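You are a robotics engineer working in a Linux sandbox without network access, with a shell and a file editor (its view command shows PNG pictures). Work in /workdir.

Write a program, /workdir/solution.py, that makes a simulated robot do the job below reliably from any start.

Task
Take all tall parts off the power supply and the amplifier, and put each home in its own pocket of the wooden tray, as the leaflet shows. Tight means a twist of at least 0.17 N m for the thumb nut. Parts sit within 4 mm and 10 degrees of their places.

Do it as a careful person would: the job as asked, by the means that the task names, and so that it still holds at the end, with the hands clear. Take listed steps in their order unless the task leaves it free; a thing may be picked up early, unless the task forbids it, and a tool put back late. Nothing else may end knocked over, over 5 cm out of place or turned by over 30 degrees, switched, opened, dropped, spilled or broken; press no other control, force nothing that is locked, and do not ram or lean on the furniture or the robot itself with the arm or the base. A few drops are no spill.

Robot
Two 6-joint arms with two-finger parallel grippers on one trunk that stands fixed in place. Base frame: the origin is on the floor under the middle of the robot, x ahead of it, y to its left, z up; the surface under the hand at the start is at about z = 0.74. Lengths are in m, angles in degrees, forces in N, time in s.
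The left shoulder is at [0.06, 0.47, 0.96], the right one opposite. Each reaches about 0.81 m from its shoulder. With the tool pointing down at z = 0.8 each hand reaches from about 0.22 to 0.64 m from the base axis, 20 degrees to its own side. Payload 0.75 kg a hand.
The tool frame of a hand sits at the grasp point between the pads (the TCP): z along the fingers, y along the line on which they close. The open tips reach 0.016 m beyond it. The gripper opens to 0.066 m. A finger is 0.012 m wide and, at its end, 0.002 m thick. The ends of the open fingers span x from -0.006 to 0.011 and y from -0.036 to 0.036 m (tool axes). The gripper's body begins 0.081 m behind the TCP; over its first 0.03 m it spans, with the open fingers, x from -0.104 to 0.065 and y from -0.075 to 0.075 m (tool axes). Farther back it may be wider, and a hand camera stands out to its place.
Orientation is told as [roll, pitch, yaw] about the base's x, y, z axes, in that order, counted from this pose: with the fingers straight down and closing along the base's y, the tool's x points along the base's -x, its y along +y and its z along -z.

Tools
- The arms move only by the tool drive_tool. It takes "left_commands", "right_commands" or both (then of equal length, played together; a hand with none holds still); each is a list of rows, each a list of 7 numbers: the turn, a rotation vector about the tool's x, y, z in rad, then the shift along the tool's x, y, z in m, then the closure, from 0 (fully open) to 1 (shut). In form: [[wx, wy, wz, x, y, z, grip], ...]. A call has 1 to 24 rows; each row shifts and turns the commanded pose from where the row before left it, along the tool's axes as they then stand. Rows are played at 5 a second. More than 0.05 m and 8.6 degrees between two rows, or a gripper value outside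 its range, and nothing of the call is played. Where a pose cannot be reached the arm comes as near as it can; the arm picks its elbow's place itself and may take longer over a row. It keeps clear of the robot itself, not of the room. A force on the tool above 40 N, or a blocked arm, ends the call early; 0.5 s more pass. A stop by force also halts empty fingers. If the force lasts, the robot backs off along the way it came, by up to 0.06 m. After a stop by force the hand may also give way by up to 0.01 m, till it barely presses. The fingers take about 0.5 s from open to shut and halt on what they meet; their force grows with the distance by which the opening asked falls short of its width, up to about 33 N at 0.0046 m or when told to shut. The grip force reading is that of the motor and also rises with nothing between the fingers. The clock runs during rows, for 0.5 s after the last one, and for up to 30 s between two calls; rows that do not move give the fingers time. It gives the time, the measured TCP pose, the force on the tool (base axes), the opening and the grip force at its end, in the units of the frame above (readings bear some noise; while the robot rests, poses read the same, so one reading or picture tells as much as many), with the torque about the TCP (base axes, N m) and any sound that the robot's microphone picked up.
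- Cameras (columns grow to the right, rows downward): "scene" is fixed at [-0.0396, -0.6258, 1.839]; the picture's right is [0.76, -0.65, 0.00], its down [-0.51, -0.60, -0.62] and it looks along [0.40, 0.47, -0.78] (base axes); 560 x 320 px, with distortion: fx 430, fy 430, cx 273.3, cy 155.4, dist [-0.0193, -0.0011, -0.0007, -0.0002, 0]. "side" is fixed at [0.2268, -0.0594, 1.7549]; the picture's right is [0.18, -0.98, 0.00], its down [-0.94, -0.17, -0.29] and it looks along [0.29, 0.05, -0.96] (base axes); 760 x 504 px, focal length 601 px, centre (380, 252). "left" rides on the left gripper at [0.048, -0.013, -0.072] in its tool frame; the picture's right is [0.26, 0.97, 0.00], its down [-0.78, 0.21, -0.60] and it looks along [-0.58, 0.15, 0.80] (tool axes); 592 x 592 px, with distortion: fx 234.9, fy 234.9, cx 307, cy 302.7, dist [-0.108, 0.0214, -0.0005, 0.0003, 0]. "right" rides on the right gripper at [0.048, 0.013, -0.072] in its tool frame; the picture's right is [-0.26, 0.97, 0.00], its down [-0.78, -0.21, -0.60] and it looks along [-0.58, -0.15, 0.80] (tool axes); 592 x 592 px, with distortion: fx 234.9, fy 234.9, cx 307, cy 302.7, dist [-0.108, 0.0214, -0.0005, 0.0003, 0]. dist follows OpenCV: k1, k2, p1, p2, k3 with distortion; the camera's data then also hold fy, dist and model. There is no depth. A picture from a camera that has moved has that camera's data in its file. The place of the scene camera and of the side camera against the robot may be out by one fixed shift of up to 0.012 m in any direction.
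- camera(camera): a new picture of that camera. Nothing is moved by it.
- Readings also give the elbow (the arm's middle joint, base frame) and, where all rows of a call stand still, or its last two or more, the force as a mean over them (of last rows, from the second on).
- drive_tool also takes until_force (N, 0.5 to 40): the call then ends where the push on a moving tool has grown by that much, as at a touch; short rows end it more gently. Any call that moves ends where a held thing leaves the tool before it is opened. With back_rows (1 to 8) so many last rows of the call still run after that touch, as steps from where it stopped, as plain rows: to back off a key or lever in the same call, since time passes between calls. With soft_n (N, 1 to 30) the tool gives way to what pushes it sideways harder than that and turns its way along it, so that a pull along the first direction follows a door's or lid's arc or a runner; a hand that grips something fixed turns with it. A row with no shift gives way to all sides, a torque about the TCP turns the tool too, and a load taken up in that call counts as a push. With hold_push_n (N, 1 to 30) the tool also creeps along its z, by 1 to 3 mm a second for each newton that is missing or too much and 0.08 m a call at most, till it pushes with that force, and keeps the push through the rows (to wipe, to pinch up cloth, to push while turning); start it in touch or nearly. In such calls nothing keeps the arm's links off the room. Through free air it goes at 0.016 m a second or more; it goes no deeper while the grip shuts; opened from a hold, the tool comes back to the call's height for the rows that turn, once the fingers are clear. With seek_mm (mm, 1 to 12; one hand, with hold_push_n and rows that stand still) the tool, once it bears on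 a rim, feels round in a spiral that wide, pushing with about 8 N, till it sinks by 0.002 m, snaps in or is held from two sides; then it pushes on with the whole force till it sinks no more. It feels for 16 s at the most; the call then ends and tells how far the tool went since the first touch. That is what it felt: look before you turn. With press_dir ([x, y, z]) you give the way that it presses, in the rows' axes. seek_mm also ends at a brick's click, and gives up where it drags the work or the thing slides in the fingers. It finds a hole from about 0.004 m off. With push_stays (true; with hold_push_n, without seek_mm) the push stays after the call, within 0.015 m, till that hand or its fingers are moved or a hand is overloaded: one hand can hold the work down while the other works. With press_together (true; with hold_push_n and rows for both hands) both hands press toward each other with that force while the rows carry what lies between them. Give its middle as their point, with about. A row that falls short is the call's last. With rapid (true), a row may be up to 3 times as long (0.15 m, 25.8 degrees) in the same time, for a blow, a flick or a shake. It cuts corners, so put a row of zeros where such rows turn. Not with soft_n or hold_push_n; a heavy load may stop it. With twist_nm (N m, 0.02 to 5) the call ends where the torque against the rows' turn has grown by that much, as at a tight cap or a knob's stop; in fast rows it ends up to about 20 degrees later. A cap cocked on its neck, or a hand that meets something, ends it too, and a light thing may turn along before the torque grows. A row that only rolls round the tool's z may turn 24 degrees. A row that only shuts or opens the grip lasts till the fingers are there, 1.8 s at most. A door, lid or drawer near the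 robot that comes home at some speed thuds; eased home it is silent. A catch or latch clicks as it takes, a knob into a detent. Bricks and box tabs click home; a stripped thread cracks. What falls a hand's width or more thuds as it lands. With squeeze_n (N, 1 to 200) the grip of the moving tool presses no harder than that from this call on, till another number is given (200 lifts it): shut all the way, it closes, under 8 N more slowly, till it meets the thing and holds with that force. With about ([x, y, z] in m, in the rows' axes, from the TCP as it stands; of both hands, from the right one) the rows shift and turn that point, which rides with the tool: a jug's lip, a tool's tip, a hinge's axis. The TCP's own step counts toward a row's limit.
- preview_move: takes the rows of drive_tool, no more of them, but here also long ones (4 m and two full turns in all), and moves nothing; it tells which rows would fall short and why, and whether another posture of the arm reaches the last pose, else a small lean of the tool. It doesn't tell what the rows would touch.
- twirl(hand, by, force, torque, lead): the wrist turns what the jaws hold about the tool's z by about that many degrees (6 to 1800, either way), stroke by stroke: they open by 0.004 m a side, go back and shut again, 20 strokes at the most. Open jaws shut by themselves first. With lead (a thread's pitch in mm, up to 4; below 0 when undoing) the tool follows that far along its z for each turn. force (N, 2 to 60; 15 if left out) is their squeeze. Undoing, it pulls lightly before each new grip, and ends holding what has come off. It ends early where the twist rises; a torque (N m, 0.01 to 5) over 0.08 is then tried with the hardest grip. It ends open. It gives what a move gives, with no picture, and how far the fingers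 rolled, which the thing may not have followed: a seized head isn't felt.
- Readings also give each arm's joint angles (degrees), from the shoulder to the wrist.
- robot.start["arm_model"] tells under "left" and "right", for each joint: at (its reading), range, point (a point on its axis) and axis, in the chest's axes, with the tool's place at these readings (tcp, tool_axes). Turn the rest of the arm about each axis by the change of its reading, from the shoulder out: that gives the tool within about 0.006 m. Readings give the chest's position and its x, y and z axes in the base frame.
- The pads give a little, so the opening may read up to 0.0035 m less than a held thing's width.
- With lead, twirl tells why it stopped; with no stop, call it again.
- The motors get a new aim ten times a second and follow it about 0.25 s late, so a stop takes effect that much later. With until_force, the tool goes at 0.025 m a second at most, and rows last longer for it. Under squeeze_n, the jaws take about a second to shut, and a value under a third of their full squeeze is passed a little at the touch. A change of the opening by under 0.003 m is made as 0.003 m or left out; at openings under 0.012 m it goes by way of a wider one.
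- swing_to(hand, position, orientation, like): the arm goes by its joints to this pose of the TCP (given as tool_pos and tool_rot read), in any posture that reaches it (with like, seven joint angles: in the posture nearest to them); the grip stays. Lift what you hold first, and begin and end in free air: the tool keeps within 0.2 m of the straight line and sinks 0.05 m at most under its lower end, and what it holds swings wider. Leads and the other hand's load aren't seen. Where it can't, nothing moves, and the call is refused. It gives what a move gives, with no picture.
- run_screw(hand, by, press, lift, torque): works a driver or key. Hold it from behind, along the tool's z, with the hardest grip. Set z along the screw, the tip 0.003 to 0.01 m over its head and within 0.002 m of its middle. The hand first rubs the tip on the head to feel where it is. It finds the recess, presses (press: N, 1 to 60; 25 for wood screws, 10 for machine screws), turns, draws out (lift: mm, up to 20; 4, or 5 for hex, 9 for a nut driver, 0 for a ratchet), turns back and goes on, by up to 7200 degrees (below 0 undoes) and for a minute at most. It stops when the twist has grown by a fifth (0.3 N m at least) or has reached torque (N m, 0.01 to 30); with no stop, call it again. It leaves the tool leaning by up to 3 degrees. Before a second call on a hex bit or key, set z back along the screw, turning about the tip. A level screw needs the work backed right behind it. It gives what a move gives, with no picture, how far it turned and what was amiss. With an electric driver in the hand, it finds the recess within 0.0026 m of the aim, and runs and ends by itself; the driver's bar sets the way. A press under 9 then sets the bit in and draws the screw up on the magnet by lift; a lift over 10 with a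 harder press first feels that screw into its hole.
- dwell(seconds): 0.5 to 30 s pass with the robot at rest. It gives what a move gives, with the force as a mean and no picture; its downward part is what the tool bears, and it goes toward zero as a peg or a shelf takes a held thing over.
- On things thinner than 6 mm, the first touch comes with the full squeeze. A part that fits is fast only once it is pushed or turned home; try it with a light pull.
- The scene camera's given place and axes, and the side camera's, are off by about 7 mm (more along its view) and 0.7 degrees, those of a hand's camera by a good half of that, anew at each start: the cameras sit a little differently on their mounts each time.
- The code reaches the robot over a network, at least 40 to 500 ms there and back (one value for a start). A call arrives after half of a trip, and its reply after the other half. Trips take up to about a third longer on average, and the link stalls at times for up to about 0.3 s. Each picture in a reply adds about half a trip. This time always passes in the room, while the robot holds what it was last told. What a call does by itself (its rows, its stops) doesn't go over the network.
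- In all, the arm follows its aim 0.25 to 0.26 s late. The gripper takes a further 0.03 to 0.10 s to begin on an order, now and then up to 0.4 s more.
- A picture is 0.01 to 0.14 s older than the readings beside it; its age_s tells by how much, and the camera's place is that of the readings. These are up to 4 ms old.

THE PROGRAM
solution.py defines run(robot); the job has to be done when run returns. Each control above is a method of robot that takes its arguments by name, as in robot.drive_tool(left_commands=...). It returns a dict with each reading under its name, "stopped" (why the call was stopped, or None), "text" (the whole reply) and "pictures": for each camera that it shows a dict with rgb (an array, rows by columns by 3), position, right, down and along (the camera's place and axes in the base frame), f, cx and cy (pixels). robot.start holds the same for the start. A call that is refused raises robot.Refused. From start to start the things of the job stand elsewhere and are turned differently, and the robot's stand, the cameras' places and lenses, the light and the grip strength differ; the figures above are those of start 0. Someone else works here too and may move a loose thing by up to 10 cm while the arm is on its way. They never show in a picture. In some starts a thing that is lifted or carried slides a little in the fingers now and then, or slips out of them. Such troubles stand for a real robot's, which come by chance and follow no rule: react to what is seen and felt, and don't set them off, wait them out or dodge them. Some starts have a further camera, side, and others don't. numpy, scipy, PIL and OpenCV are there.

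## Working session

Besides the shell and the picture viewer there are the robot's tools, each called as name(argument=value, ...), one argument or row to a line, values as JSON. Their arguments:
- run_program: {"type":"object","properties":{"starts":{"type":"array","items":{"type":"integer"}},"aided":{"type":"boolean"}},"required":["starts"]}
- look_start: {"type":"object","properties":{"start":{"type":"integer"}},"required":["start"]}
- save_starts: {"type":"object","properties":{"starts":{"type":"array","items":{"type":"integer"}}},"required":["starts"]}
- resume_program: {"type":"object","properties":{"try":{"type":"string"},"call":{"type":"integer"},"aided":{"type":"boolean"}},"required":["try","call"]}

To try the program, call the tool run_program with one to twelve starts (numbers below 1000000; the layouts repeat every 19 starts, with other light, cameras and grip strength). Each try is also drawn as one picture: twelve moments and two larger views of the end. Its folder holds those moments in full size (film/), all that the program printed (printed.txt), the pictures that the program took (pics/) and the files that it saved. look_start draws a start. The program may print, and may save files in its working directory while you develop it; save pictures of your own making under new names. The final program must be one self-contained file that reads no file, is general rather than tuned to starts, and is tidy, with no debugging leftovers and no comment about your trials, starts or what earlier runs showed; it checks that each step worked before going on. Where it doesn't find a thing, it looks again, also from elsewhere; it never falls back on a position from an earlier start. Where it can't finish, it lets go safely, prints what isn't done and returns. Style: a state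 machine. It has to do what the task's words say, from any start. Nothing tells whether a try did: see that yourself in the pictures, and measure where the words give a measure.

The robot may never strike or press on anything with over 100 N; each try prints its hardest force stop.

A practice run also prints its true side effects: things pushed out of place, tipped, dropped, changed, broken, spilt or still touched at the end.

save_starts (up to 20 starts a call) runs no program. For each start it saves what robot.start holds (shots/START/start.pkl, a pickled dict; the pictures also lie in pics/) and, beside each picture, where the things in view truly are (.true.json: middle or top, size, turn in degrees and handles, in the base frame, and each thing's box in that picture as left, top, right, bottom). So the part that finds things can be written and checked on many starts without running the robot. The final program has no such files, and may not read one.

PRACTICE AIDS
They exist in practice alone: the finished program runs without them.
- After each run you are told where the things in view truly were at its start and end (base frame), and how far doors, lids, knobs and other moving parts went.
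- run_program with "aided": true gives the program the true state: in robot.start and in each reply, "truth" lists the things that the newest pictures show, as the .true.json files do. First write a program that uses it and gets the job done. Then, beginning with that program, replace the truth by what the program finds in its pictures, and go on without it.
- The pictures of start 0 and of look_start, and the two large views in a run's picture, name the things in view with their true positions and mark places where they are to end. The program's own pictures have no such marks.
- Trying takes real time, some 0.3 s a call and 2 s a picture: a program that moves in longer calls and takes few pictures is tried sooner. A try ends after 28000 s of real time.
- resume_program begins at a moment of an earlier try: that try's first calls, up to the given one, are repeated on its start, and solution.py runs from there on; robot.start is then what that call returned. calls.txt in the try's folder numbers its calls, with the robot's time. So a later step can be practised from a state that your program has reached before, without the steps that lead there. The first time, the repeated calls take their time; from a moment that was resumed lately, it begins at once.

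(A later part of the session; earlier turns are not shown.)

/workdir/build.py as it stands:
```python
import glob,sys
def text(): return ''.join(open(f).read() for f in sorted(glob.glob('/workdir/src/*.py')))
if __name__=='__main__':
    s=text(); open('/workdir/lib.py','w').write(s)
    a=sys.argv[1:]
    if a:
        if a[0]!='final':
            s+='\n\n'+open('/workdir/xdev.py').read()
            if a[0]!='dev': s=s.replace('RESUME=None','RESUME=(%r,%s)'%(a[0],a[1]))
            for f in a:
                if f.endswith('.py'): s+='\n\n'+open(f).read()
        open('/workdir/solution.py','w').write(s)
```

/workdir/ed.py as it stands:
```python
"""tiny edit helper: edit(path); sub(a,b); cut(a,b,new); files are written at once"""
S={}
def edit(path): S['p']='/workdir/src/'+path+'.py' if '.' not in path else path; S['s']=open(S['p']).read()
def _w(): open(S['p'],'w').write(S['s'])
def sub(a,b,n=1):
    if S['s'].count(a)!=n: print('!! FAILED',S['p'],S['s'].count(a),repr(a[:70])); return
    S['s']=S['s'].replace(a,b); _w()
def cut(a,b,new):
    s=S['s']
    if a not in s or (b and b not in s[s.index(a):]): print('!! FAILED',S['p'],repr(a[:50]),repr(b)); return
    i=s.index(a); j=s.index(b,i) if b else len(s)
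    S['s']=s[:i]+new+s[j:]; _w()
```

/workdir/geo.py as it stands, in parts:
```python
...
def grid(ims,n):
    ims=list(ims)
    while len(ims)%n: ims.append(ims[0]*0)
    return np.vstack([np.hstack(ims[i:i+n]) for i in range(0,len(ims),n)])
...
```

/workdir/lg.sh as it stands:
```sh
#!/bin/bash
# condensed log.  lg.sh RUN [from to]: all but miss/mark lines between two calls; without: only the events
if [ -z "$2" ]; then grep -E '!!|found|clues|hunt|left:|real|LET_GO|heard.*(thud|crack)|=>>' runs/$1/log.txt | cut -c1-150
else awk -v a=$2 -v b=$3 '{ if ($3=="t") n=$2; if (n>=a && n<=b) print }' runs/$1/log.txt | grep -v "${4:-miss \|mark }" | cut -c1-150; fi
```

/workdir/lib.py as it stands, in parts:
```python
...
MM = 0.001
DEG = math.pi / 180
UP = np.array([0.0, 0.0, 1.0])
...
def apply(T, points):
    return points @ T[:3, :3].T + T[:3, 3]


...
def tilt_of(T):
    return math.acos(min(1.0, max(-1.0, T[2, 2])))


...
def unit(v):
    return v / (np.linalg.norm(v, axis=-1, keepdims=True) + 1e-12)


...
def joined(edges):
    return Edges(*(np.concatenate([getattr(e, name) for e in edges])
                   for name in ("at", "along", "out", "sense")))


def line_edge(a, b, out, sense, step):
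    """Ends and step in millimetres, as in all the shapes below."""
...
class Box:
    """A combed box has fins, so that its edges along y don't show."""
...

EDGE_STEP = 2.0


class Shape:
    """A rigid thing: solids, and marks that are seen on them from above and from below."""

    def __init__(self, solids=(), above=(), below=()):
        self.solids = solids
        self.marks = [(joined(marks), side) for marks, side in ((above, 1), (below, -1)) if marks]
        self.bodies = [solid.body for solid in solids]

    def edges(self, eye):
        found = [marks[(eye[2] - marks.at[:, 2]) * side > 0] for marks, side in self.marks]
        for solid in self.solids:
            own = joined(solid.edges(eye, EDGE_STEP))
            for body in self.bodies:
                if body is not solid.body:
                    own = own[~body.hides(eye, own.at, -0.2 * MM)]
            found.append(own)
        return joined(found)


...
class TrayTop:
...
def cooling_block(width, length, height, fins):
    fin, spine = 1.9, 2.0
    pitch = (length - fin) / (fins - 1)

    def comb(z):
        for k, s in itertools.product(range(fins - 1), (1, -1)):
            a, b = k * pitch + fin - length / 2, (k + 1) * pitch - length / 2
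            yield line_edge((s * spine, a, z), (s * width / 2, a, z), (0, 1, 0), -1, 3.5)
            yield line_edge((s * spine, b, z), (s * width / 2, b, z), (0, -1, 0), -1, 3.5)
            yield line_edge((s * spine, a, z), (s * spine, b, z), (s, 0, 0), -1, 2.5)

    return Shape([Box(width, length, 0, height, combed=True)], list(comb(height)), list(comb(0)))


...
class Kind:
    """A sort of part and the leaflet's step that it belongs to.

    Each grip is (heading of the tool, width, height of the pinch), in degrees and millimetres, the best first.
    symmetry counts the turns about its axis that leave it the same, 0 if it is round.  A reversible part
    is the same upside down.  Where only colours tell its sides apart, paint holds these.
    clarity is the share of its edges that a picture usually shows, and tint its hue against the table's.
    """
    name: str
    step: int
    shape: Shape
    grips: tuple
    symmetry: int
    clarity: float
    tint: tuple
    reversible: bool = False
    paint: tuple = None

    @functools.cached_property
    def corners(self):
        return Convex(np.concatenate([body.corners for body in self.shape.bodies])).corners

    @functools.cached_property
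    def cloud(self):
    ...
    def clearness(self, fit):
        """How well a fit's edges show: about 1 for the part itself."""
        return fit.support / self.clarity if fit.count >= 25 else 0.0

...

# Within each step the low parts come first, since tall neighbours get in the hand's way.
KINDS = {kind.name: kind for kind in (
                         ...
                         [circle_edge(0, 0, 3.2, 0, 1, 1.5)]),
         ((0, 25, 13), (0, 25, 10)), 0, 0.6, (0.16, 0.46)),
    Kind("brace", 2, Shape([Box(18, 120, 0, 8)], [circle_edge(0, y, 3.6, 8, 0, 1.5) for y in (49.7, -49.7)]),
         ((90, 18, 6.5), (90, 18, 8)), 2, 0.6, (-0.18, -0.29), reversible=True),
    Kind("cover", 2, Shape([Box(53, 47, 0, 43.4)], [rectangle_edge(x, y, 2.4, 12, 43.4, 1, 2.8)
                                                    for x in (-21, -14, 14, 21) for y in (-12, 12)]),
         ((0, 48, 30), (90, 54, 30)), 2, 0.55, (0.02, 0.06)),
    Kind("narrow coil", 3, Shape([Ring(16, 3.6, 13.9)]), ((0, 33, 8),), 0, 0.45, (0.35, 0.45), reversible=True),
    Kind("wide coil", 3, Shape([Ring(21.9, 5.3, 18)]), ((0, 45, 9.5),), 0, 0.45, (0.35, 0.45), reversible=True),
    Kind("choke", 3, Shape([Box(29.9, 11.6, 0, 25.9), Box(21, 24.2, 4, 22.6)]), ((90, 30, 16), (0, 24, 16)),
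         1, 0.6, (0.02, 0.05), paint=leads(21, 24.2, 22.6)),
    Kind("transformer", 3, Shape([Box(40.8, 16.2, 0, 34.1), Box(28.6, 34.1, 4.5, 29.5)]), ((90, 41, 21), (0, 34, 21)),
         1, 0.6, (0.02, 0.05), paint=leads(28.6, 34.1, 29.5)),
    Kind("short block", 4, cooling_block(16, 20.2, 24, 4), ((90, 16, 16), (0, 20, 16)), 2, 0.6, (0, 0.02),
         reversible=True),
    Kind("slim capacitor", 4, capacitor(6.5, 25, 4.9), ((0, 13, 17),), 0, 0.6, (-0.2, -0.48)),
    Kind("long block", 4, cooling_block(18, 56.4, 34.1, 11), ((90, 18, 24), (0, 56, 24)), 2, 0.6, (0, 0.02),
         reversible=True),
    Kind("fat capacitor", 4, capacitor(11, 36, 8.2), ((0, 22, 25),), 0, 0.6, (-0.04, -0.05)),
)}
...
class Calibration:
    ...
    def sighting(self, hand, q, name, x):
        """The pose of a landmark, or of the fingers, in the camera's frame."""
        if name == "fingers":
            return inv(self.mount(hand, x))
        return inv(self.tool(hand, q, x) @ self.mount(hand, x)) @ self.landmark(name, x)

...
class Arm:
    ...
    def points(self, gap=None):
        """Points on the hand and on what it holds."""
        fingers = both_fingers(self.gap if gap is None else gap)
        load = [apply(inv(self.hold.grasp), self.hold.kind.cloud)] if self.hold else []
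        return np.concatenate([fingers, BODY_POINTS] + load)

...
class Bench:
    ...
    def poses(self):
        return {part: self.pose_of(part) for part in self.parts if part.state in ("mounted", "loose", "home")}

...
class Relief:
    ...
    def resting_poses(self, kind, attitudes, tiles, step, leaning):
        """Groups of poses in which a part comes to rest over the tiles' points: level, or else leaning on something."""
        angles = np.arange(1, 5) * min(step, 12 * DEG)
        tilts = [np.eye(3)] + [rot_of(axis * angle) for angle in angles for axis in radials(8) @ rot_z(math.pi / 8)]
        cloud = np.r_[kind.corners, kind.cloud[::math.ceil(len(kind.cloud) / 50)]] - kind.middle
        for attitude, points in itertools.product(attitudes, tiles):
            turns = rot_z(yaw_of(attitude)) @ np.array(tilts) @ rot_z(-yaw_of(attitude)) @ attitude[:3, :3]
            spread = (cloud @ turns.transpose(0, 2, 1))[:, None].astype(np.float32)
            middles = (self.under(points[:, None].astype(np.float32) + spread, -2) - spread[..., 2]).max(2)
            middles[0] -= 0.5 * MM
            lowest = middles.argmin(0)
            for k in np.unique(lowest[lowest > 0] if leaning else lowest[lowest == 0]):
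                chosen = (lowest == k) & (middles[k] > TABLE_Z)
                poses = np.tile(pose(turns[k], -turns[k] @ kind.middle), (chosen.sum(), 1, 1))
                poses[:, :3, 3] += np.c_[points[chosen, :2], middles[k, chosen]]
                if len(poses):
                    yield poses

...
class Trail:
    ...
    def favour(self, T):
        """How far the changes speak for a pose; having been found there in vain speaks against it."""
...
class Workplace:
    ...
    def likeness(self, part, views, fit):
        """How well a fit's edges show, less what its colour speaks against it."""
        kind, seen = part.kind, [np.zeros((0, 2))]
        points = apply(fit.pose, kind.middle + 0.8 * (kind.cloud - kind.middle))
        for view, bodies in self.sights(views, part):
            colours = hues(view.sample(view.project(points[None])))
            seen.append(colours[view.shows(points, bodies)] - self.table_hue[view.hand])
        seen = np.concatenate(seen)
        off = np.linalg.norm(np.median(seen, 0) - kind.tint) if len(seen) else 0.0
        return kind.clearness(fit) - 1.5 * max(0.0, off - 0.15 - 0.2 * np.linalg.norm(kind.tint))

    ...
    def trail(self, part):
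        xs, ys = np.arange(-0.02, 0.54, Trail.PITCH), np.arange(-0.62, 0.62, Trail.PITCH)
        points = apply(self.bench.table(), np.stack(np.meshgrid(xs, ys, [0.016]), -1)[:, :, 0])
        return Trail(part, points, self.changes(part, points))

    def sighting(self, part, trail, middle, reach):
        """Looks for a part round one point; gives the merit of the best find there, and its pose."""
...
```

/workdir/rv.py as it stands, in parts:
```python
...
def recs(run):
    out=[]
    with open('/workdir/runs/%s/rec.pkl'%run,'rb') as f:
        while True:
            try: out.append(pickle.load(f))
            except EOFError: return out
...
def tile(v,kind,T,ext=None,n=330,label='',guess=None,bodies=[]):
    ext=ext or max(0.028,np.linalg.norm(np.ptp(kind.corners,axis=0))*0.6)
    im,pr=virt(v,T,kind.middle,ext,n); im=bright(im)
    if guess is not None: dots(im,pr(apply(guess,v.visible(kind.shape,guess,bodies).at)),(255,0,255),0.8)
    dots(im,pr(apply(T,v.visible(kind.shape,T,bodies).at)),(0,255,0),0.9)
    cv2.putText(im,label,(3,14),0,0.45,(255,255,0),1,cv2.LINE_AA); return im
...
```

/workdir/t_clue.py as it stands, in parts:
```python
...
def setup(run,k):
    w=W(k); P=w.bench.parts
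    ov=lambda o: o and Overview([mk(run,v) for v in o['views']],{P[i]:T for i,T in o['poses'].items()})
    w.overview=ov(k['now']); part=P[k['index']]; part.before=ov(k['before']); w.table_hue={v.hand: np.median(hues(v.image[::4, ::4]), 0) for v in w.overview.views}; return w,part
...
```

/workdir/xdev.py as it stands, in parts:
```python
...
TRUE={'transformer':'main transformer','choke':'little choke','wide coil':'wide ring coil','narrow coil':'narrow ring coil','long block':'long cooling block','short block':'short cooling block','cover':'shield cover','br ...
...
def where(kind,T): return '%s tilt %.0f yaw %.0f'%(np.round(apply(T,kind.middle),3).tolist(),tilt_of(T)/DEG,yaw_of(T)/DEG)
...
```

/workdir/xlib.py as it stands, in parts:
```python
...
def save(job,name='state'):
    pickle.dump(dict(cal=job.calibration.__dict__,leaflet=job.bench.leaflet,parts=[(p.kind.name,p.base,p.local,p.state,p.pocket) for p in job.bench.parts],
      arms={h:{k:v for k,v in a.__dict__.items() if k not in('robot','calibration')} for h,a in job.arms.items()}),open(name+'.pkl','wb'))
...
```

```bash
cd /workdir; ./lg.sh 019_start81 | grep -v '  found\|DROP' | cut -c1-175 | awk '/long block/{n++} n<60' | head -110
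```

```text
    clues cover (0.672 0.420: 0.59) (0.603 0.447: 0.19) (0.808 0.188: 0.16) (0.808 -0.298: 0.11)
    hunt cover [51, 53, 55] 19s M 1.05 (0.55 786, fav 0.06) [0.634, 0.408, 0.767] tilt 12 yaw 82 TRUE d [1, 3, 1] tilt 12 yaw -99.0
  =>> 0s nut held left lean 0 cost 3.4  [0.376, 0.003, 0.749] tilt 0 yaw 15
  !! carry nut 140 the nut left the left hand
    clues nut (0.428 0.084: 1.79) (0.460 0.384: 0.02) (0.427 0.261: 0.14) (0.449 -0.238: 0.14) (0.448 0.407: 0.11)
    hunt nut [147, 149, 152] 9s M 1.26 (0.61 247, fav 0.25) [0.431, 0.081, 0.761] tilt 1 yaw -0
  =>> 0s nut held left lean 0 cost 3.6  [0.423, 0.053, 0.761] tilt 0 yaw 15
  !! carry nut 261 the nut left the left hand
    clues nut (0.560 0.385: 0.00) (0.564 0.301: 0.26) (0.548 0.064: 0.17) (0.442 -0.241: 0.17) (0.613 -0.281: 0.16)
    hunt nut [268, 270, 273] 10s M 1.11 (0.67 239, fav 0.00) [0.561, 0.385, 0.812] tilt 1 yaw -90
  =>> 0s nut held left lean 0 cost 3.6  [0.423, 0.053, 0.761] tilt 0 yaw 15
  !! carry brace 336 the brace left the left hand
    clues brace (0.502 0.232: 1.22) (0.510 0.385: 0.00) (0.597 0.258: 0.30) (0.450 0.396: 0.21) (0.456 -0.240: 0.08)
    hunt brace [343, 345, 348] 43s M 1.23 (0.59 670, fav 0.25) [0.542, 0.242, 0.744] tilt 1 yaw 99 TRUE d [1, 2, 0] tilt 180 yaw 99.0
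  !! carry cover 385 the cover left the left hand
    clues cover (0.634 0.408: 0.00) (0.554 -0.020: 0.07) (0.566 0.305: 0.05)
    hunt cover [392, 394, 396] 21s M 1.07 (0.59 842, fav 0.00) [0.633, 0.411, 0.766] tilt 14 yaw 85 TRUE d [0, 2, 0] tilt 13 yaw -95.0
  !! carry narrow coil 435 the narrow coil left the right hand
    clues narrow coil (0.521 -0.145: 1.82) (0.447 -0.398: 0.00) (0.469 -0.239: 0.25) (0.567 0.300: 0.17) (0.597 -0.395: 0.15)
    hunt narrow coil [442, 445, 448] 6s M 1.35 (0.49 183, fav 0.25) [0.523, -0.143, 0.755] tilt 1 yaw 94 TRUE d [4, 2, 2] tilt 3 yaw -70.0
  !! carry narrow coil 483 the narrow coil left the right hand
    clues narrow coil (0.447 -0.290: 0.00) (0.609 -0.406: 0.15) (0.424 -0.250: 0.14) (0.500 -0.236: 0.12) (0.603 -0.279: 0.11)
    hunt narrow coil [490, 492, 495] 5s M 1.13 (0.51 183, fav 0.00) [0.446, -0.29, 0.755] tilt 2 yaw -90 TRUE d [4, 1, 0] tilt 0 yaw -90.0
  !! carry wide coil 531 the wide coil left the left hand
    clues wide coil (0.375 -0.028: 1.87) (0.511 0.302: 0.00) (0.367 0.020: 0.28) (0.600 -0.398: 0.19) (0.565 0.306: 0.16)
    hunt wide coil [538, 540, 543] 6s M 1.37 (0.50 258, fav 0.25) [0.377, -0.03, 0.75] tilt 1 yaw -0 TRUE d [3, 1, 1] tilt 0 yaw -104.0
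  !! carry choke 580 the choke left the left hand
    clues choke (0.534 0.191: 1.75) (0.579 0.302: 0.00) (0.503 -0.196: 0.16) (0.481 -0.241: 0.15) (0.427 0.305: 0.13)
    hunt choke [587, 589, 591] 12s M 0.92 (0.40 420, fav 0.25) [0.534, 0.187, 0.765] tilt 101 yaw 90 TRUE d [2, -3, 0] tilt 0 yaw -90.0
    hunt choke [593, 595, 597] 9s M 0.18 (0.26 426, fav -0.25) [0.587, 0.331, 0.762] tilt 174 yaw 177 TRUE d [145, 31, 2] tilt 0 yaw -90.0
    hunt choke [600, 602, 605] 17s M 0.29 (0.31 421, fav -0.23) [0.519, -0.169, 0.765] tilt 155 yaw 17 TRUE d [-13, -359, 0] tilt 0 yaw -90.0
    hunt choke [607, 609, 612] 15s M 0.28 (0.26 437, fav -0.16) [0.488, -0.232, 0.766] tilt 92 yaw 17 TRUE d [-44, -422, 1] tilt 0 yaw -90.0
    hunt choke [615, 617, 620] 17s M 0.31 (0.34 337, fav -0.25) [0.439, 0.326, 0.759] tilt 84 yaw 1 TRUE d [-3, 26, -1] tilt 0 yaw -90.0
    hunt choke [622, 624, 627] 13s M 0.16 (0.25 378, fav -0.25) [0.517, 0.141, 0.761] tilt 87 yaw -130 TRUE d [-15, -49, -4] tilt 0 yaw -90.0
  =>> 3s choke held right lean -136 cost 11.1  [0.465, -0.526, 0.752] tilt 90 yaw -180
  =>> 3s choke held right lean -130 cost 10.1  [0.437, -0.513, 0.752] tilt 90 yaw 0
  !! doubted at release choke 698
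    clues choke (0.434 -0.507: 0.91) (0.377 -0.150: 0.00) (0.607 -0.395: 0.20) (0.556 -0.026: 0.11) (0.602 -0.290: 0.10)
    hunt choke [703, 705, 708] 7s M 1.29 (0.62 462, fav 0.25) [0.439, -0.51, 0.753] tilt 180 yaw -179 TRUE d [5, 0, 0] tilt 180 yaw 2.0
  !! carry choke 722 stopped in row 12 (right hand): the held thing left the tool; the commanded pose is now the measured one
    clues choke (0.439 -0.510: 0.00) (0.477 -0.512: 0.17) (0.577 -0.395: 0.14) (0.489 -0.239: 0.14) (0.437 -0.247: 0.12)
    hunt choke [730, 732, 735] 7s M 0.78 (0.56 446, fav 0.00) [0.462, -0.52, 0.753] tilt 91 yaw 1 TRUE d [5, 0, 1] tilt 90 yaw 1.0
    hunt choke [737, 739, 742] 7s M 0.81 (0.54 446, fav 0.00) [0.462, -0.52, 0.753] tilt 90 yaw 1 TRUE d [5, 0, 1] tilt 90 yaw 1.0
    hunt choke [744, 746, 749] 15s M 0.24 (0.29 443, fav -0.17) [0.59, -0.395, 0.794] tilt 101 yaw -37 TRUE d [133, 125, 42] tilt 90 yaw 1.0
    hunt choke [751, 753, 756] 15s M 0.22 (0.23 413, fav -0.16) [0.494, -0.232, 0.763] tilt 178 yaw 5 TRUE d [37, 288, 11] tilt 90 yaw 1.0
    hunt choke [758, 760, 763] 15s M 0.21 (0.26 406, fav -0.23) [0.432, -0.228, 0.763] tilt 90 yaw 94 TRUE d [-25, 292, 11] tilt 90 yaw 1.0
    hunt choke [765, 767, 770] 7s M 0.82 (0.58 423, fav 0.00) [0.462, -0.52, 0.752] tilt 89 yaw 1 TRUE d [5, 0, 0] tilt 90 yaw 1.0
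  !! carry choke 806 stopped in row 14 (right hand): the held thing left the tool; the commanded pose is now the measured one
    clues choke (0.379 -0.119: 0.00) (0.382 -0.150: 0.11) (0.516 -0.208: 0.08) (0.573 -0.402: 0.07) (0.608 -0.282: 0.06)
    hunt choke [814, 816, 819] 10s M 0.83 (0.50 470, fav 0.00) [0.381, -0.129, 0.756] tilt 91 yaw -65 TRUE d [4, 1, 1] tilt 90 yaw 6.0
    hunt choke [821, 823, 826] 10s M 0.89 (0.53 445, fav 0.00) [0.381, -0.129, 0.756] tilt 91 yaw 1 TRUE d [4, 1, 1] tilt 90 yaw 6.0
    hunt choke [828, 830, 833] 16s M 0.31 (0.33 417, fav -0.24) [0.524, -0.221, 0.777] tilt 87 yaw 85 TRUE d [147, -91, 22] tilt 90 yaw 6.0
    hunt choke [835, 837, 840] 15s M 0.20 (0.30 439, fav -0.24) [0.59, -0.393, 0.793] tilt 152 yaw 84 TRUE d [213, -263, 38] tilt 90 yaw 6.0
    hunt choke [842, 844, 847] 16s M 0.16 (0.31 397, fav -0.25) [0.584, -0.298, 0.795] tilt 126 yaw 63 TRUE d [207, -168, 40] tilt 90 yaw 6.0
    hunt choke [849, 851, 854] 13s M 0.36 (0.27 384, fav 0.00) [0.398, -0.129, 0.753] tilt 91 yaw -178 TRUE d [21, 1, -2] tilt 90 yaw 6.0
  !! carry choke 891 the choke left the left hand
    clues choke (0.424 0.099: 1.70) (0.443 0.301: 0.00) (0.605 -0.291: 0.22) (0.445 0.141: 0.19) (0.508 -0.187: 0.13)
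    hunt choke [898, 900, 903] 12s M 1.23 (0.59 470, fav 0.25) [0.426, 0.098, 0.765] tilt 1 yaw -90 TRUE d [2, 1, 0] tilt 0 yaw -90.0
  !! carry transformer 961 the transformer left the left hand
    clues transformer (0.511 0.384: 0.00) (0.599 -0.294: 0.10) (0.569 -0.392: 0.08) (0.462 -0.246: 0.07) (0.424 0.263: 0.06)
    hunt transformer [968, 970, 973] 11s M 1.03 (0.62 588, fav 0.00) [0.516, 0.378, 0.763] tilt 0 yaw -98 TRUE d [1, 2, -1] tilt 0 yaw -98.0
  !! carry short block 1031 the short block left the right hand
    clues short block (0.476 -0.298: 0.83) (0.469 -0.344: 0.01) (0.548 0.061: 0.23) (0.603 -0.281: 0.18) (0.537 -0.206: 0.16)
    hunt short block [1038, 1040, 1043] 11s M 1.23 (0.66 276, fav 0.25) [0.476, -0.299, 0.759] tilt 0 yaw 102 TRUE d [4, 1, 0] tilt 0 yaw -78.0
  !! refound tray 1058 [ 0.4848 -0.0183] 93.8
  !! carry slim capacitor 1103 the slim capacitor left the right hand
    clues slim capacitor (0.503 -0.398: 0.00) (0.438 -0.244: 0.22) (0.555 0.007: 0.21) (0.442 -0.198: 0.17) (0.504 -0.188: 0.15)
    hunt slim capacitor [1110, 1112, 1115] 7s M 1.03 (0.62 223, fav 0.00) [0.503, -0.398, 0.76] tilt 1 yaw -0 TRUE d [4, 1, 0] tilt 0 yaw -84.0
  !! carry slim capacitor 1174 the slim capacitor left the right hand
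    clues slim capacitor (0.360 0.025: 1.59) (0.503 -0.290: 0.01) (0.546 0.010: 0.22) (0.434 -0.250: 0.19) (0.589 -0.392: 0.18)
    hunt slim capacitor [1181, 1183, 1186] 7s M 0.77 (0.44 183, fav 0.25) [0.363, 0.025, 0.747] tilt 90 yaw -63 TRUE d [2, 0, 0] tilt 90 yaw 22.0
    hunt slim capacitor [1189, 1191, 1194] 6s M -0.06 (0.25 157, fav -0.25) [0.484, -0.271, 0.759] tilt 173 yaw 180 TRUE d [123, -296, 12] tilt 90 yaw
    hunt slim capacitor [1197, 1199, 1201] 7s M 0.41 (0.39 164, fav -0.25) [0.551, -0.013, 0.757] tilt 94 yaw -93 TRUE d [190, -38, 10] tilt 90 yaw 22
    hunt slim capacitor [1204, 1206, 1209] 8s M 0.27 (0.43 173, fav -0.21) [0.428, -0.27, 0.753] tilt 88 yaw -178 TRUE d [67, -295, 6] tilt 90 yaw 22.
    hunt slim capacitor [1211, 1213, 1216] 7s M 0.36 (0.47 102, fav -0.25) [0.597, -0.414, 0.754] tilt 92 yaw 2 TRUE d [236, -439, 7] tilt 90 yaw 22.0
    hunt slim capacitor [1219, 1222, 1224] 6s M 0.92 (0.51 183, fav 0.25) [0.363, 0.025, 0.747] tilt 90 yaw -65 TRUE d [2, 0, 0] tilt 90 yaw 22.0
  !! doubted at reach slim capacitor 1230
    clues slim capacitor (0.360 0.025: 1.59) (0.503 -0.290: 0.01) (0.528 -0.152: 0.18) (0.586 -0.394: 0.16) (0.524 -0.109: 0.15)
    hunt slim capacitor [1236, 1238, 1241] 7s M 0.67 (0.44 204, fav 0.15) [0.363, 0.025, 0.747] tilt 91 yaw -67 TRUE d [2, 0, 0] tilt 90 yaw 22.0
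    hunt slim capacitor [1244, 1246, 1249] 6s M -0.01 (0.26 161, fav -0.25) [0.484, -0.264, 0.763] tilt 176 yaw -180 TRUE d [123, -289, 16] tilt 90 ya
    hunt slim capacitor [1251, 1254, 1256] 8s M -0.38 (0.31 133, fav -0.23) [0.511, -0.176, 0.763] tilt 175 yaw 180 TRUE d [150, -201, 16] tilt 90 yaw
    hunt slim capacitor [1258, 1260, 1263] 8s M 0.34 (0.46 113, fav -0.25) [0.602, -0.412, 0.755] tilt 65 yaw 143 TRUE d [241, -437, 8] tilt 90 yaw 22
    hunt slim capacitor [1265, 1267, 1269] 8s M -0.18 (0.37 133, fav -0.15) [0.526, -0.116, 0.761] tilt 141 yaw 173 TRUE d [165, -141, 14] tilt 90 yaw
    hunt slim capacitor [1272, 1274, 1276] 19s M 0.74 (0.51 225, fav 0.15) [0.363, 0.025, 0.748] tilt 89 yaw 111 TRUE d [2, 0, 1] tilt 90 yaw 22.0
    hunt slim capacitor [1278, 1280, 1283] 16s M 0.71 (0.51 202, fav 0.15) [0.363, 0.025, 0.748] tilt 90 yaw 110 TRUE d [2, 0, 1] tilt 90 yaw 22.0
    hunt slim capacitor [] 0s None
    hunt slim capacitor [] 0s None
    hunt slim capacitor [1286, 1288, 1291] 16s M 0.97 (0.62 150, fav 0.15) [0.363, 0.025, 0.747] tilt 94 yaw -67 TRUE d [2, 0, 0] tilt 90 yaw 22.0
  !! carry long block 1332 the long block left the right hand
    clues long block (0.565 -0.235: 0.91) (0.570 -0.398: 0.01) (0.504 -0.254: 0.26) (0.440 -0.249: 0.14) (0.553 -0.370: 0.08)
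    hunt long block [1339, 1341, 1344] 25s M 0.76 (0.30 504, fav 0.25) [0.553, -0.245, 0.76] tilt 25 yaw 107 TRUE d [-2, -8, -1] tilt 113 yaw 94.0
    hunt long block [1346, 1348, 1351] 21s M 0.24 (0.16 425, fav 0.00) [0.579, -0.423, 0.769] tilt 83 yaw 87 TRUE d [13, -132, 5] tilt 0 yaw -90.0
    hunt long block [1353, 1355, 1358] 25s M 0.70 (0.27 482, fav 0.25) [0.536, -0.237, 0.77] tilt 6 yaw 113 TRUE d [-19, 0, 9] tilt 113 yaw 94.0
    hunt long block [1360, 1362, 1365] 25s M 0.06 (0.22 370, fav -0.23) [0.432, -0.273, 0.757] tilt 90 yaw 100 TRUE d [-123, -36, -4] tilt 113 yaw 94.
    hunt long block [1367, 1369, 1372] 25s M -0.18 (0.21 314, fav 0.00) [0.549, -0.374, 0.756] tilt 89 yaw 148 TRUE d [-17, -83, -8] tilt 0 yaw -90.0
    hunt long block [1374, 1376, 1379] 29s M 0.17 (0.27 393, fav -0.24) [0.523, -0.171, 0.779] tilt 85 yaw -88 TRUE d [-32, 66, 18] tilt 113 yaw 94.0
  !! doubted at reach long block 1384
    clues long block (0.567 -0.232: 0.90) (0.570 -0.398: 0.01) (0.509 -0.259: 0.30) (0.550 -0.370: 0.07) (0.445 -0.244: 0.06)
    hunt long block [1389, 1391, 1394] 25s M 0.68 (0.32 508, fav 0.15) [0.553, -0.239, 0.764] tilt 31 yaw 102 TRUE d [-2, -2, 3] tilt 113 yaw 94.0
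    hunt long block [1396, 1398, 1401] 21s M -0.12 (0.22 313, fav -0.23) [0.544, -0.364, 0.78] tilt 74 yaw 124 TRUE d [-22, -73, 16] tilt 0 yaw -90.0
    hunt long block [1403, 1405, 1408] 25s M 0.75 (0.30 481, fav 0.25) [0.543, -0.236, 0.768] tilt 7 yaw 114 TRUE d [-12, 1, 7] tilt 113 yaw 94.0
    hunt long block [1410, 1412, 1415] 25s M -0.12 (0.25 338, fav 0.00) [0.549, -0.376, 0.758] tilt 89 yaw 10 TRUE d [-17, -85, -6] tilt 0 yaw -90.0
    hunt long block [1417, 1419, 1422] 26s M 0.20 (0.27 322, fav -0.25) [0.433, -0.215, 0.759] tilt 90 yaw -81 TRUE d [-122, 22, -2] tilt 113 yaw 94.0
  !! grip long block 1431 the fingers didn't close on the long block
    clues long block (0.567 -0.236: 0.91) (0.570 -0.398: 0.02) (0.505 -0.256: 0.22) (0.600 -0.292: 0.10) (0.554 -0.370: 0.09)
    hunt long block [1438, 1440, 1443] 25s M 0.61 (0.28 508, fav 0.15) [0.549, -0.248, 0.76] tilt 23 yaw 102 TRUE d [-9, -10, 0] tilt 110 yaw 94.0
    hunt long block [1445, 1447, 1450] 20s M 0.30 (0.19 316, fav 0.00) [0.578, -0.422, 0.768] tilt 83 yaw -87 TRUE d [12, -131, 4] tilt 0 yaw -90.0
    hunt long block [1452, 1454, 1457] 26s M 0.67 (0.31 480, fav 0.15) [0.548, -0.235, 0.769] tilt 10 yaw 113 TRUE d [-10, 3, 9] tilt 110 yaw 94.0
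    hunt long block [1459, 1462, 1465] 26s M 0.62 (0.23 305, fav 0.25) [0.566, -0.264, 0.776] tilt 85 yaw -2 TRUE d [0, 27, 12] tilt 0 yaw -90.0
    hunt long block [1467, 1469, 1472] 25s M -0.17 (0.22 321, fav 0.00) [0.549, -0.371, 0.757] tilt 87 yaw 41 TRUE d [-17, -80, -7] tilt 0 yaw -90.0
```

```bash
cd /workdir; ./lg.sh 019_start81 | grep -v 'DROP\|clues\|hunt' | awk '/long block 1431/{n=1} n' | cut -c1-140; echo; ./lg.sh 019_start86 | grep -v 'DROP\|clues\|carry.*left the [lr]' | awk '/hunt/{h=h" "$0; n++; if (n==1) first=$0; next} {if (n) print "  ["n" hunts] " substr(first,1,150); n=0; if ($1!="found" || $0!~/xx/) print}' | grep -v "^  found" | cut -c1-165
```

```text
  !! grip long block 1431 the fingers didn't close on the long block
  found long block [0.572, -0.247, 0.762] tilt 86 yaw 7 TRUE d [14, -9, 2] tilt 110 yaw 94.0
  !! carry long block 1492 the long block left the right hand
  found long block [0.556, -0.164, 0.76] tilt 87 yaw 113 TRUE d [-2, 4, -2] tilt 93 yaw 4.0
  !! doubted at reach long block 1540
  found long block [0.55, -0.162, 0.766] tilt 77 yaw 22 TRUE d [-8, 6, 4] tilt 93 yaw 4.0
  !! grip long block 1589 the fingers didn't get down round the long block
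  found long block [0.563, -0.203, 0.78] tilt 90 yaw 5 TRUE d [3, -35, 19] tilt 90 yaw -107.0
  !! grip long block 1637 the fingers didn't close on the long block
  found long block [0.536, -0.153, 0.781] tilt 22 yaw 66 TRUE d [-24, 15, 20] tilt 90 yaw -107.0
  !! grip long block 1695 the fingers didn't close on the long block
  found long block [0.557, -0.155, 0.766] tilt 0 yaw 38 TRUE d [-3, 13, 5] tilt 90 yaw -107.0
  !! grip long block 1750 the fingers didn't close on the long block
  found long block [0.558, -0.164, 0.761] tilt 89 yaw -17 TRUE d [-2, 4, 0] tilt 90 yaw -108.0
  !! carry fat capacitor 1803 the fat capacitor left the right hand
  found fat capacitor [0.511, -0.27, 0.767] tilt 13 yaw -0 TRUE d [4, 0, 0] tilt 14 yaw -77.0
  !! carry fat capacitor 1858 the fat capacitor left the right hand
  found fat capacitor [0.518, -0.066, 0.764] tilt 92 yaw -49 TRUE d [2, 1, 1] tilt 90 yaw -42.0
  =>> 3s fat capacitor held right lean 104 cost 9.7  [0.52, -0.48, 0.751] tilt 90 yaw -172
  !! doubted at release fat capacitor 1894
  found fat capacitor [0.517, -0.476, 0.75] tilt 89 yaw -60 TRUE d [4, 1, -1] tilt 90 yaw -150.0
  left: [('long block', 'lost'), ('long block', 'lost')]
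  found long block [0.534, -0.149, 0.768] tilt 85 yaw 95 TRUE d [-27, 19, 7] tilt 90 yaw -115.0
  found long block [0.543, -0.244, 0.758] tilt 8 yaw 92 TRUE d [-17, -1, 0] tilt 117 yaw 94.0
  !! grip long block 2043 the fingers didn't close on the long block
  found long block [0.567, -0.247, 0.756] tilt 64 yaw 93 TRUE d [4, 1, 0] tilt 115 yaw 92.0
  =>> 0s long block held right lean -50 cost 5.9  [0.373, 0.06, 0.757] tilt 0 yaw -0
  !! doubted at reach long block 2145
  found long block [0.547, -0.147, 0.77] tilt 2 yaw 37 TRUE d [-14, 21, 9] tilt 90 yaw -129.0
  !! grip long block 2198 the fingers didn't close on the long block
  !! CPU CAP
  !! EXC search Traceback (most recent call last):
    if time.process_time()>2500: log('  !! CPU CAP'); raise KeyError('cpu cap')
real 6217 cpu 2509 sim 7020

  [1 hunts]     hunt cover [51, 53, 55] 19s M 1.14 (0.49 881, fav 0.25) [0.69, 0.239, 0.761] tilt 1 yaw 1 TRUE d [8, -3, 0] tilt 0 yaw 3.0
  =>> 1s nut held left lean -1 cost 3.5  [0.398, 0.059, 0.749] tilt 0 yaw 15
  [1 hunts]     hunt nut [147, 149, 152] 9s M 0.98 (0.44 272, fav 0.25) [0.492, 0.336, 0.758] tilt 61 yaw -50
  =>> 0s nut held left lean 0 cost 3.5  [0.397, 0.058, 0.749] tilt 0 yaw 15
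  [1 hunts]     hunt nut [288, 290, 293] 9s M 1.01 (0.45 318, fav 0.25) [0.531, 0.254, 0.755] tilt 143 yaw -97
  !! doubted at release nut 316
  [1 hunts]     hunt nut [321, 323, 326] 7s M 1.04 (0.47 267, fav 0.25) [0.555, 0.548, 0.75] tilt 60 yaw 35
  [3 hunts]     hunt brace [372, 374, 377] 50s M 0.82 (0.49 647, fav 0.00) [0.519, 0.381, 0.794] tilt 1 yaw -90 TRUE d [9, -1, 1] tilt 0 yaw -90.0
  [1 hunts]     hunt cover [438, 440, 442] 25s M 1.26 (0.57 868, fav 0.25) [0.465, -0.011, 0.771] tilt 7 yaw 77 TRUE d [7, -2, 0] tilt 8 yaw -103.0
  [1 hunts]     hunt narrow coil [483, 485, 488] 5s M 1.05 (0.47 183, fav 0.00) [0.448, -0.402, 0.756] tilt 5 yaw 0 TRUE d [6, -3, 1] tilt 0 yaw -91.0
  !! pull narrow coil 521 stopped in row 6 (right hand): the held thing left the tool; the commanded pose is now the measured one
  [1 hunts]     hunt narrow coil [544, 546, 549] 6s M 1.39 (0.51 183, fav 0.25) [0.459, -0.316, 0.754] tilt 2 yaw 0 TRUE d [6, -3, 0] tilt 180 yaw 59.0
  [1 hunts]     hunt wide coil [596, 598, 601] 6s M 0.99 (0.45 258, fav 0.00) [0.519, 0.298, 0.757] tilt 1 yaw -0 TRUE d [9, -2, 0] tilt 0 yaw -88.0
  [2 hunts]     hunt choke [668, 670, 672] 15s M -0.10 (0.29 303, fav -0.14) [0.599, -0.314, 0.762] tilt 92 yaw -75 TRUE d [25, -602, 2] tilt 0 yaw -94.0
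  !! missed choke 720
  !! doubted at release choke 732
  [1 hunts]     hunt choke [737, 739, 742] 14s M 1.13 (0.53 425, fav 0.25) [0.445, -0.129, 0.759] tilt 1 yaw 76 TRUE d [7, -1, 0] tilt 0 yaw 77.0
  [1 hunts]     hunt choke [763, 765, 767] 10s M 1.12 (0.52 450, fav 0.25) [0.393, -0.026, 0.754] tilt 1 yaw -162 TRUE d [7, -1, 1] tilt 0 yaw -162.0
  [1 hunts]     hunt transformer [813, 815, 818] 12s M 1.34 (0.65 592, fav 0.25) [0.435, 0.086, 0.765] tilt 21 yaw -176 TRUE d [7, -2, 1] tilt 22 yaw -176.0
  =>> 0s transformer held right lean 24 cost 1.0  home
  [1 hunts]     hunt short block [870, 872, 875] 8s M 0.94 (0.60 276, fav 0.00) [0.47, -0.347, 0.761] tilt 0 yaw 90 TRUE d [5, -2, 1] tilt 0 yaw -90.0
  =>> 0s short block held right lean 0 cost 3.6  [0.39, -0.061, 0.752] tilt 0 yaw -180
  =>> 0s short block held left lean 20 cost 0.4  home
  [1 hunts]     hunt slim capacitor [945, 947, 949] 5s M 1.01 (0.57 162, fav 0.25) [0.602, -0.179, 0.747] tilt 90 yaw -1 TRUE d [6, -3, 0] tilt 90 yaw -82.0
  !! doubted at release slim capacitor 971
  [5 hunts]     hunt slim capacitor [976, 978, 981] 6s M 0.83 (0.42 203, fav 0.25) [0.554, -0.526, 0.748] tilt 88 yaw 87 TRUE d [4, -3, 1] tilt 90 yaw -180.0
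  =>> 0s slim capacitor held right lean 0 cost 2.9  [0.39, -0.031, 0.751] tilt 0 yaw -45
  [6 hunts]     hunt slim capacitor [1083, 1085, 1087] 8s M 0.27 (0.36 116, fav -0.12) [0.604, -0.416, 0.754] tilt 90 yaw -91 TRUE d [86, -134, 1] tilt 90 yaw -10
  !! missed slim capacitor 1172
  =>> 0s slim capacitor held left lean 6 cost 0.1  home
  !! missed slim capacitor 1182
  !! missed slim capacitor 1190
  !! refound tray 1194 [ 0.5144 -0.0131] 74.7
  [6 hunts]     hunt long block [1229, 1232, 1234] 22s M 0.68 (0.26 491, fav 0.25) [0.41, -0.025, 0.761] tilt 6 yaw 154 TRUE d [3, 4, 4] tilt 69 yaw -15.0
  !! doubted at reach long block 1275
  [5 hunts]     hunt long block [1280, 1283, 1285] 23s M 0.74 (0.35 508, fav 0.15) [0.414, -0.032, 0.756] tilt 63 yaw -14 TRUE d [7, -3, -1] tilt 69 yaw -15.0
  [6 hunts]     hunt long block [1335, 1337, 1339] 29s M 0.75 (0.30 460, fav 0.25) [0.493, -0.077, 0.767] tilt 2 yaw -2 TRUE d [2, -8, 6] tilt 90 yaw -72.0
  !! doubted at reach long block 1378
  [5 hunts]     hunt long block [1383, 1385, 1387] 29s M 0.75 (0.30 366, fav 0.25) [0.5, -0.059, 0.764] tilt 88 yaw -135 TRUE d [9, 10, 3] tilt 90 yaw -72.0
  [5 hunts]     hunt fat capacitor [1441, 1443, 1446] 6s M 0.91 (0.55 355, fav 0.00) [0.531, -0.348, 0.766] tilt 2 yaw -90 TRUE d [5, -3, 0] tilt 0 yaw -90.0
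  [1 hunts]     hunt fat capacitor [1547, 1549, 1551] 8s M 1.19 (0.61 360, fav 0.25) [0.623, -0.108, 0.751] tilt 89 yaw -140 TRUE d [6, -2, 0] tilt 90 yaw 127.0
  !! missed fat capacitor 1596
  =>> 0s fat capacitor held left lean 17 cost 0.3  home
  left: [('nut', 'lost'), ('long block', 'lost'), ('long block', 'lost')]
  [6 hunts]     hunt nut [1645, 1647, 1650] 8s M 0.47 (0.42 305, fav 0.25) [0.416, -0.044, 0.759] tilt 77 yaw 140
  [6 hunts]     hunt long block [1692, 1694, 1696] 29s M 0.70 (0.27 425, fav 0.25) [0.51, -0.07, 0.767] tilt 66 yaw 138 TRUE d [18, -1, 6] tilt 90 yaw -71.0
  [5 hunts]     hunt long block [1736, 1738, 1741] 22s M 0.81 (0.46 373, fav 0.05) [0.414, -0.031, 0.757] tilt 68 yaw -15 TRUE d [7, -2, 1] tilt 69 yaw -15.0
  left: [('long block', 'lost'), ('long block', 'lost')]
  [5 hunts]     hunt long block [1803, 1805, 1807] 29s M 0.72 (0.34 461, fav 0.15) [0.506, -0.057, 0.763] tilt 90 yaw -127 TRUE d [14, 12, 2] tilt 90 yaw -71.0
  [11 hunts]     hunt long block [1840, 1843, 1845] 23s M 0.56 (0.37 508, fav -0.05) [0.414, -0.032, 0.757] tilt 64 yaw 167 TRUE d [7, -3, 1] tilt 69 yaw -15.0
  !! search long block 1915 the long block wasn't found
  !! doubted at reach long block 1921
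  [11 hunts]     hunt long block [1927, 1929, 1931] 29s M 0.64 (0.23 506, fav 0.25) [0.508, -0.077, 0.768] tilt 6 yaw 125 TRUE d [16, -8, 7] tilt 90 yaw -71.0
  left: [('long block', 'loose'), ('long block', 'lost')]
real 5685 cpu 2344 sim 6158
```

```bash
cd /workdir; python3 rv.py 019_start81 587 589 591 1339 1341 1344 1181 730
```

```text
(no output)
```

View /workdir/v/rv.png

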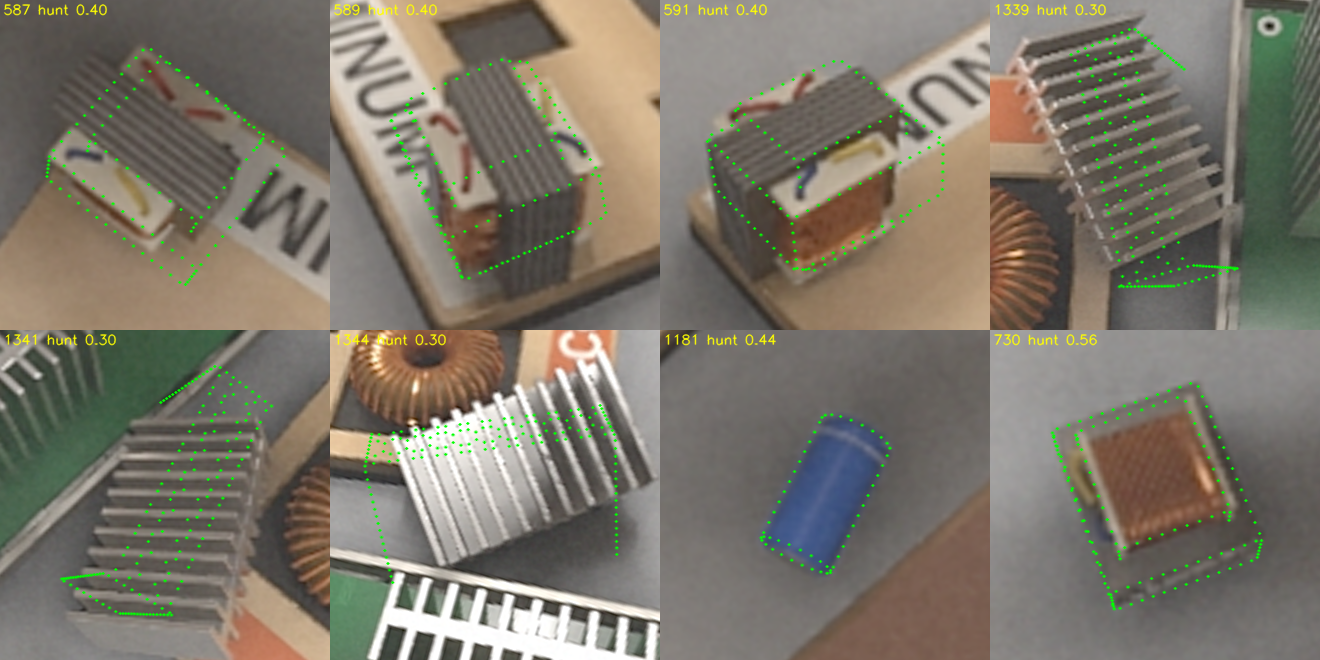

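```bash
cd /workdir; cat > e.py <<'E'
from ed import *
edit('b_models')
cut('''class Shape:''','''        for solid in self.solids:''','''class Shape:
    """A rigid thing: solids, and marks that are seen on them from above, from below and from either side in x."""

    def __init__(self, solids=(), above=(), below=(), beside=((), ())):
        self.solids = solids
        faces = (above, UP, 0), (below, -UP, 0), (beside[0], (1, 0, 0), SIDE_COS), (beside[1], (-1, 0, 0), SIDE_COS)
        self.marks = [(joined(marks), normal, least) for marks, normal, least in faces if marks]
        self.bodies = [solid.body for solid in solids]

    def edges(self, eye):
        found = [marks[unit(eye - marks.at) @ normal > least] for marks, normal, least in self.marks]
''')
sub('''EDGE_STEP = 2.0
''','''EDGE_STEP = 2.0
SIDE_COS = 0.6
''')
sub('''    return Shape([Box(width, length, 0, height, combed=True)], list(comb(height)), list(comb(0)))''',
'''    def tips(x):
        for k in range(fins - 1):
            a, b = k * pitch + fin - length / 2, (k + 1) * pitch - length / 2
            yield line_edge((x, a, 0), (x, a, height), (0, 1, 0), -1, 5)
            yield line_edge((x, b, 0), (x, b, height), (0, -1, 0), -1, 5)

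    return Shape([Box(width, length, 0, height, combed=True)], list(comb(height)), list(comb(0)),
                 (list(tips(width / 2)), list(tips(-width / 2))))''')
sub("and tint its hue against the table's.","and tints are the ends of the range\n    of its hue, against the table's.")
sub("    tint: tuple\n","    tints: tuple\n")
sub("0.6, (0.16, 0.46))","0.6, BRASS)")
sub("(-0.18, -0.29), rev","STEEL, rev")
sub("0.55, (0.02, 0.06))","0.55, GREY)")
sub("(0.35, 0.45), rev","COPPER, rev",2)
sub("(0.02, 0.05), paint","WOUND, paint",2)
sub("0.6, (0, 0.02),\n         reversible","0.6, GREY, reversible",2)
sub("0.6, (-0.2, -0.48))","0.6, BLUE)")
sub("0.6, (-0.04, -0.05))","0.6, GREY)")
sub('''# Within each step the low''','''GREY, BRASS, STEEL = ((-0.05, -0.06), (0.05, 0.1)), ((0.13, 0.38), (0.2, 0.55)), ((-0.12, -0.2), (-0.24, -0.38))
COPPER, WOUND, BLUE = ((0.3, 0.36), (0.4, 0.55)), ((0, 0), (0.3, 0.4)), ((-0.08, -0.27), (-0.5, -0.95))

# Within each step the low''')
edit('g_work')
sub('''        off = np.linalg.norm(np.median(seen, 0) - kind.tint) if len(seen) else 0.0
        return kind.clearness(fit) - 1.5 * max(0.0, off - 0.15 - 0.2 * np.linalg.norm(kind.tint))''',
'''        off = np.linalg.norm(np.linspace(*kind.tints) - np.median(seen, 0), axis=1).min() if len(seen) else 0.0
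        return kind.clearness(fit) - 1.5 * max(0.0, off - 0.13)''')
edit('e_bench')
sub('''            middles[0] -= 0.5 * MM
            lowest = middles.argmin(0)
''','''            middles[0] -= (0.5 if leaning else 3) * MM
            lowest = middles.argmin(0)
''')
sub('''                poses[:, :3, 3] += np.c_[points[chosen, :2], middles[k, chosen]]''','''                poses[:, :3, 3] += np.c_[points[chosen, :2], middles[k, chosen]]''')
sub('''            middles[0] -= (0.5 if leaning else 3) * MM
            lowest = middles.argmin(0)
''','''            lowest = np.where(middles[0] - middles.min(0) < (0.5 if leaning else 3) * MM, 0, middles.argmin(0))
''')
E
python3 e.py; python3 build.py
cat > t_cred.py <<'E'
from t_clue import *
import lib
run=sys.argv[1]; want=set(map(int,sys.argv[2:])); ims=[]
for what,k in recs(run):
    if what=='clues': K=k; w=None
    if what=='hunt' and k['views'] and k['views'][0]['call'] in want:
        if w is None: w,part=setup(run,K); tr=w.trail(part); tr.finds=()
        views=[mk(run,v) for v in k['views']]; w.look_round=lambda m: views; t=time.time()
        m,T=w.sighting(part,tr,k['middle'],k['reach']); c=apply(T,part.kind.middle)
        th=[t for t in k['truth'] if t['name']==TRUE.get(part.kind.name,part.kind.name)]
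        t_=th and min(th,key=lambda t:np.linalg.norm(c-t['centre']))
        print(part.kind.name,views[0].call,'%.0fs merit %.2f fav %.2f'%(time.time()-t,m,tr.favour(T)),np.round(c,3),'tilt %.0f'%(tilt_of(T)/DEG),t_ and (np.round((c-t_['centre'])*1e3),t_['tilt']),flush=True)
        ims+=[tile(v,part.kind,T,n=260,label='%d %.2f'%(v.call,m)) for v in views]
geo.save('rv'+run[-2:],geo.grid(ims,6))
E
python3 t_cred.py 019_start81 587 730 1181 1339 1389 1438 & python3 t_cred.py 019_start86 1229 1280 1335 1383 1692 976; wait
```

```text
slim capacitor 976 10s merit 0.95 fav 0.25 [ 0.554 -0.526  0.748] tilt 89 (array([ 4., -3.,  1.]), 90)
choke 587 18s merit 0.96 fav 0.25 [0.535 0.192 0.766] tilt 7 (array([3., 2., 1.]), 0)
choke 730 10s merit 0.95 fav 0.00 [ 0.462 -0.52   0.753] tilt 91 (array([5., 0., 1.]), 90)
slim capacitor 1181 9s merit 0.99 fav 0.25 [0.363 0.025 0.747] tilt 90 (array([2., 0., 0.]), 90)
long block 1229 32s merit 1.10 fav 0.25 [ 0.413 -0.031  0.758] tilt 68 (array([ 6., -2.,  1.]), 69)
long block 1280 27s merit 1.05 fav 0.25 [ 0.413 -0.031  0.758] tilt 69 (array([ 6., -2.,  1.]), 69)
long block 1339 32s merit 0.83 fav 0.25 [ 0.555 -0.23   0.764] tilt 78 (array([0., 7., 3.]), 113)
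long block 1389 31s merit 1.17 fav 0.25 [ 0.559 -0.236  0.762] tilt 67 (array([4., 1., 1.]), 113)
long block 1335 37s merit 1.30 fav 0.25 [ 0.498 -0.071  0.761] tilt 89 (array([ 7., -2.,  0.]), 90)
long block 1438 32s merit 1.07 fav 0.25 [ 0.562 -0.237  0.762] tilt 70 (array([4., 1., 2.]), 110)
long block 1383 35s merit 1.27 fav 0.25 [ 0.498 -0.071  0.762] tilt 89 (array([ 7., -2.,  1.]), 90)
long block 1692 32s merit 1.29 fav 0.25 [ 0.498 -0.071  0.762] tilt 89 (array([ 6., -2.,  1.]), 90)
```

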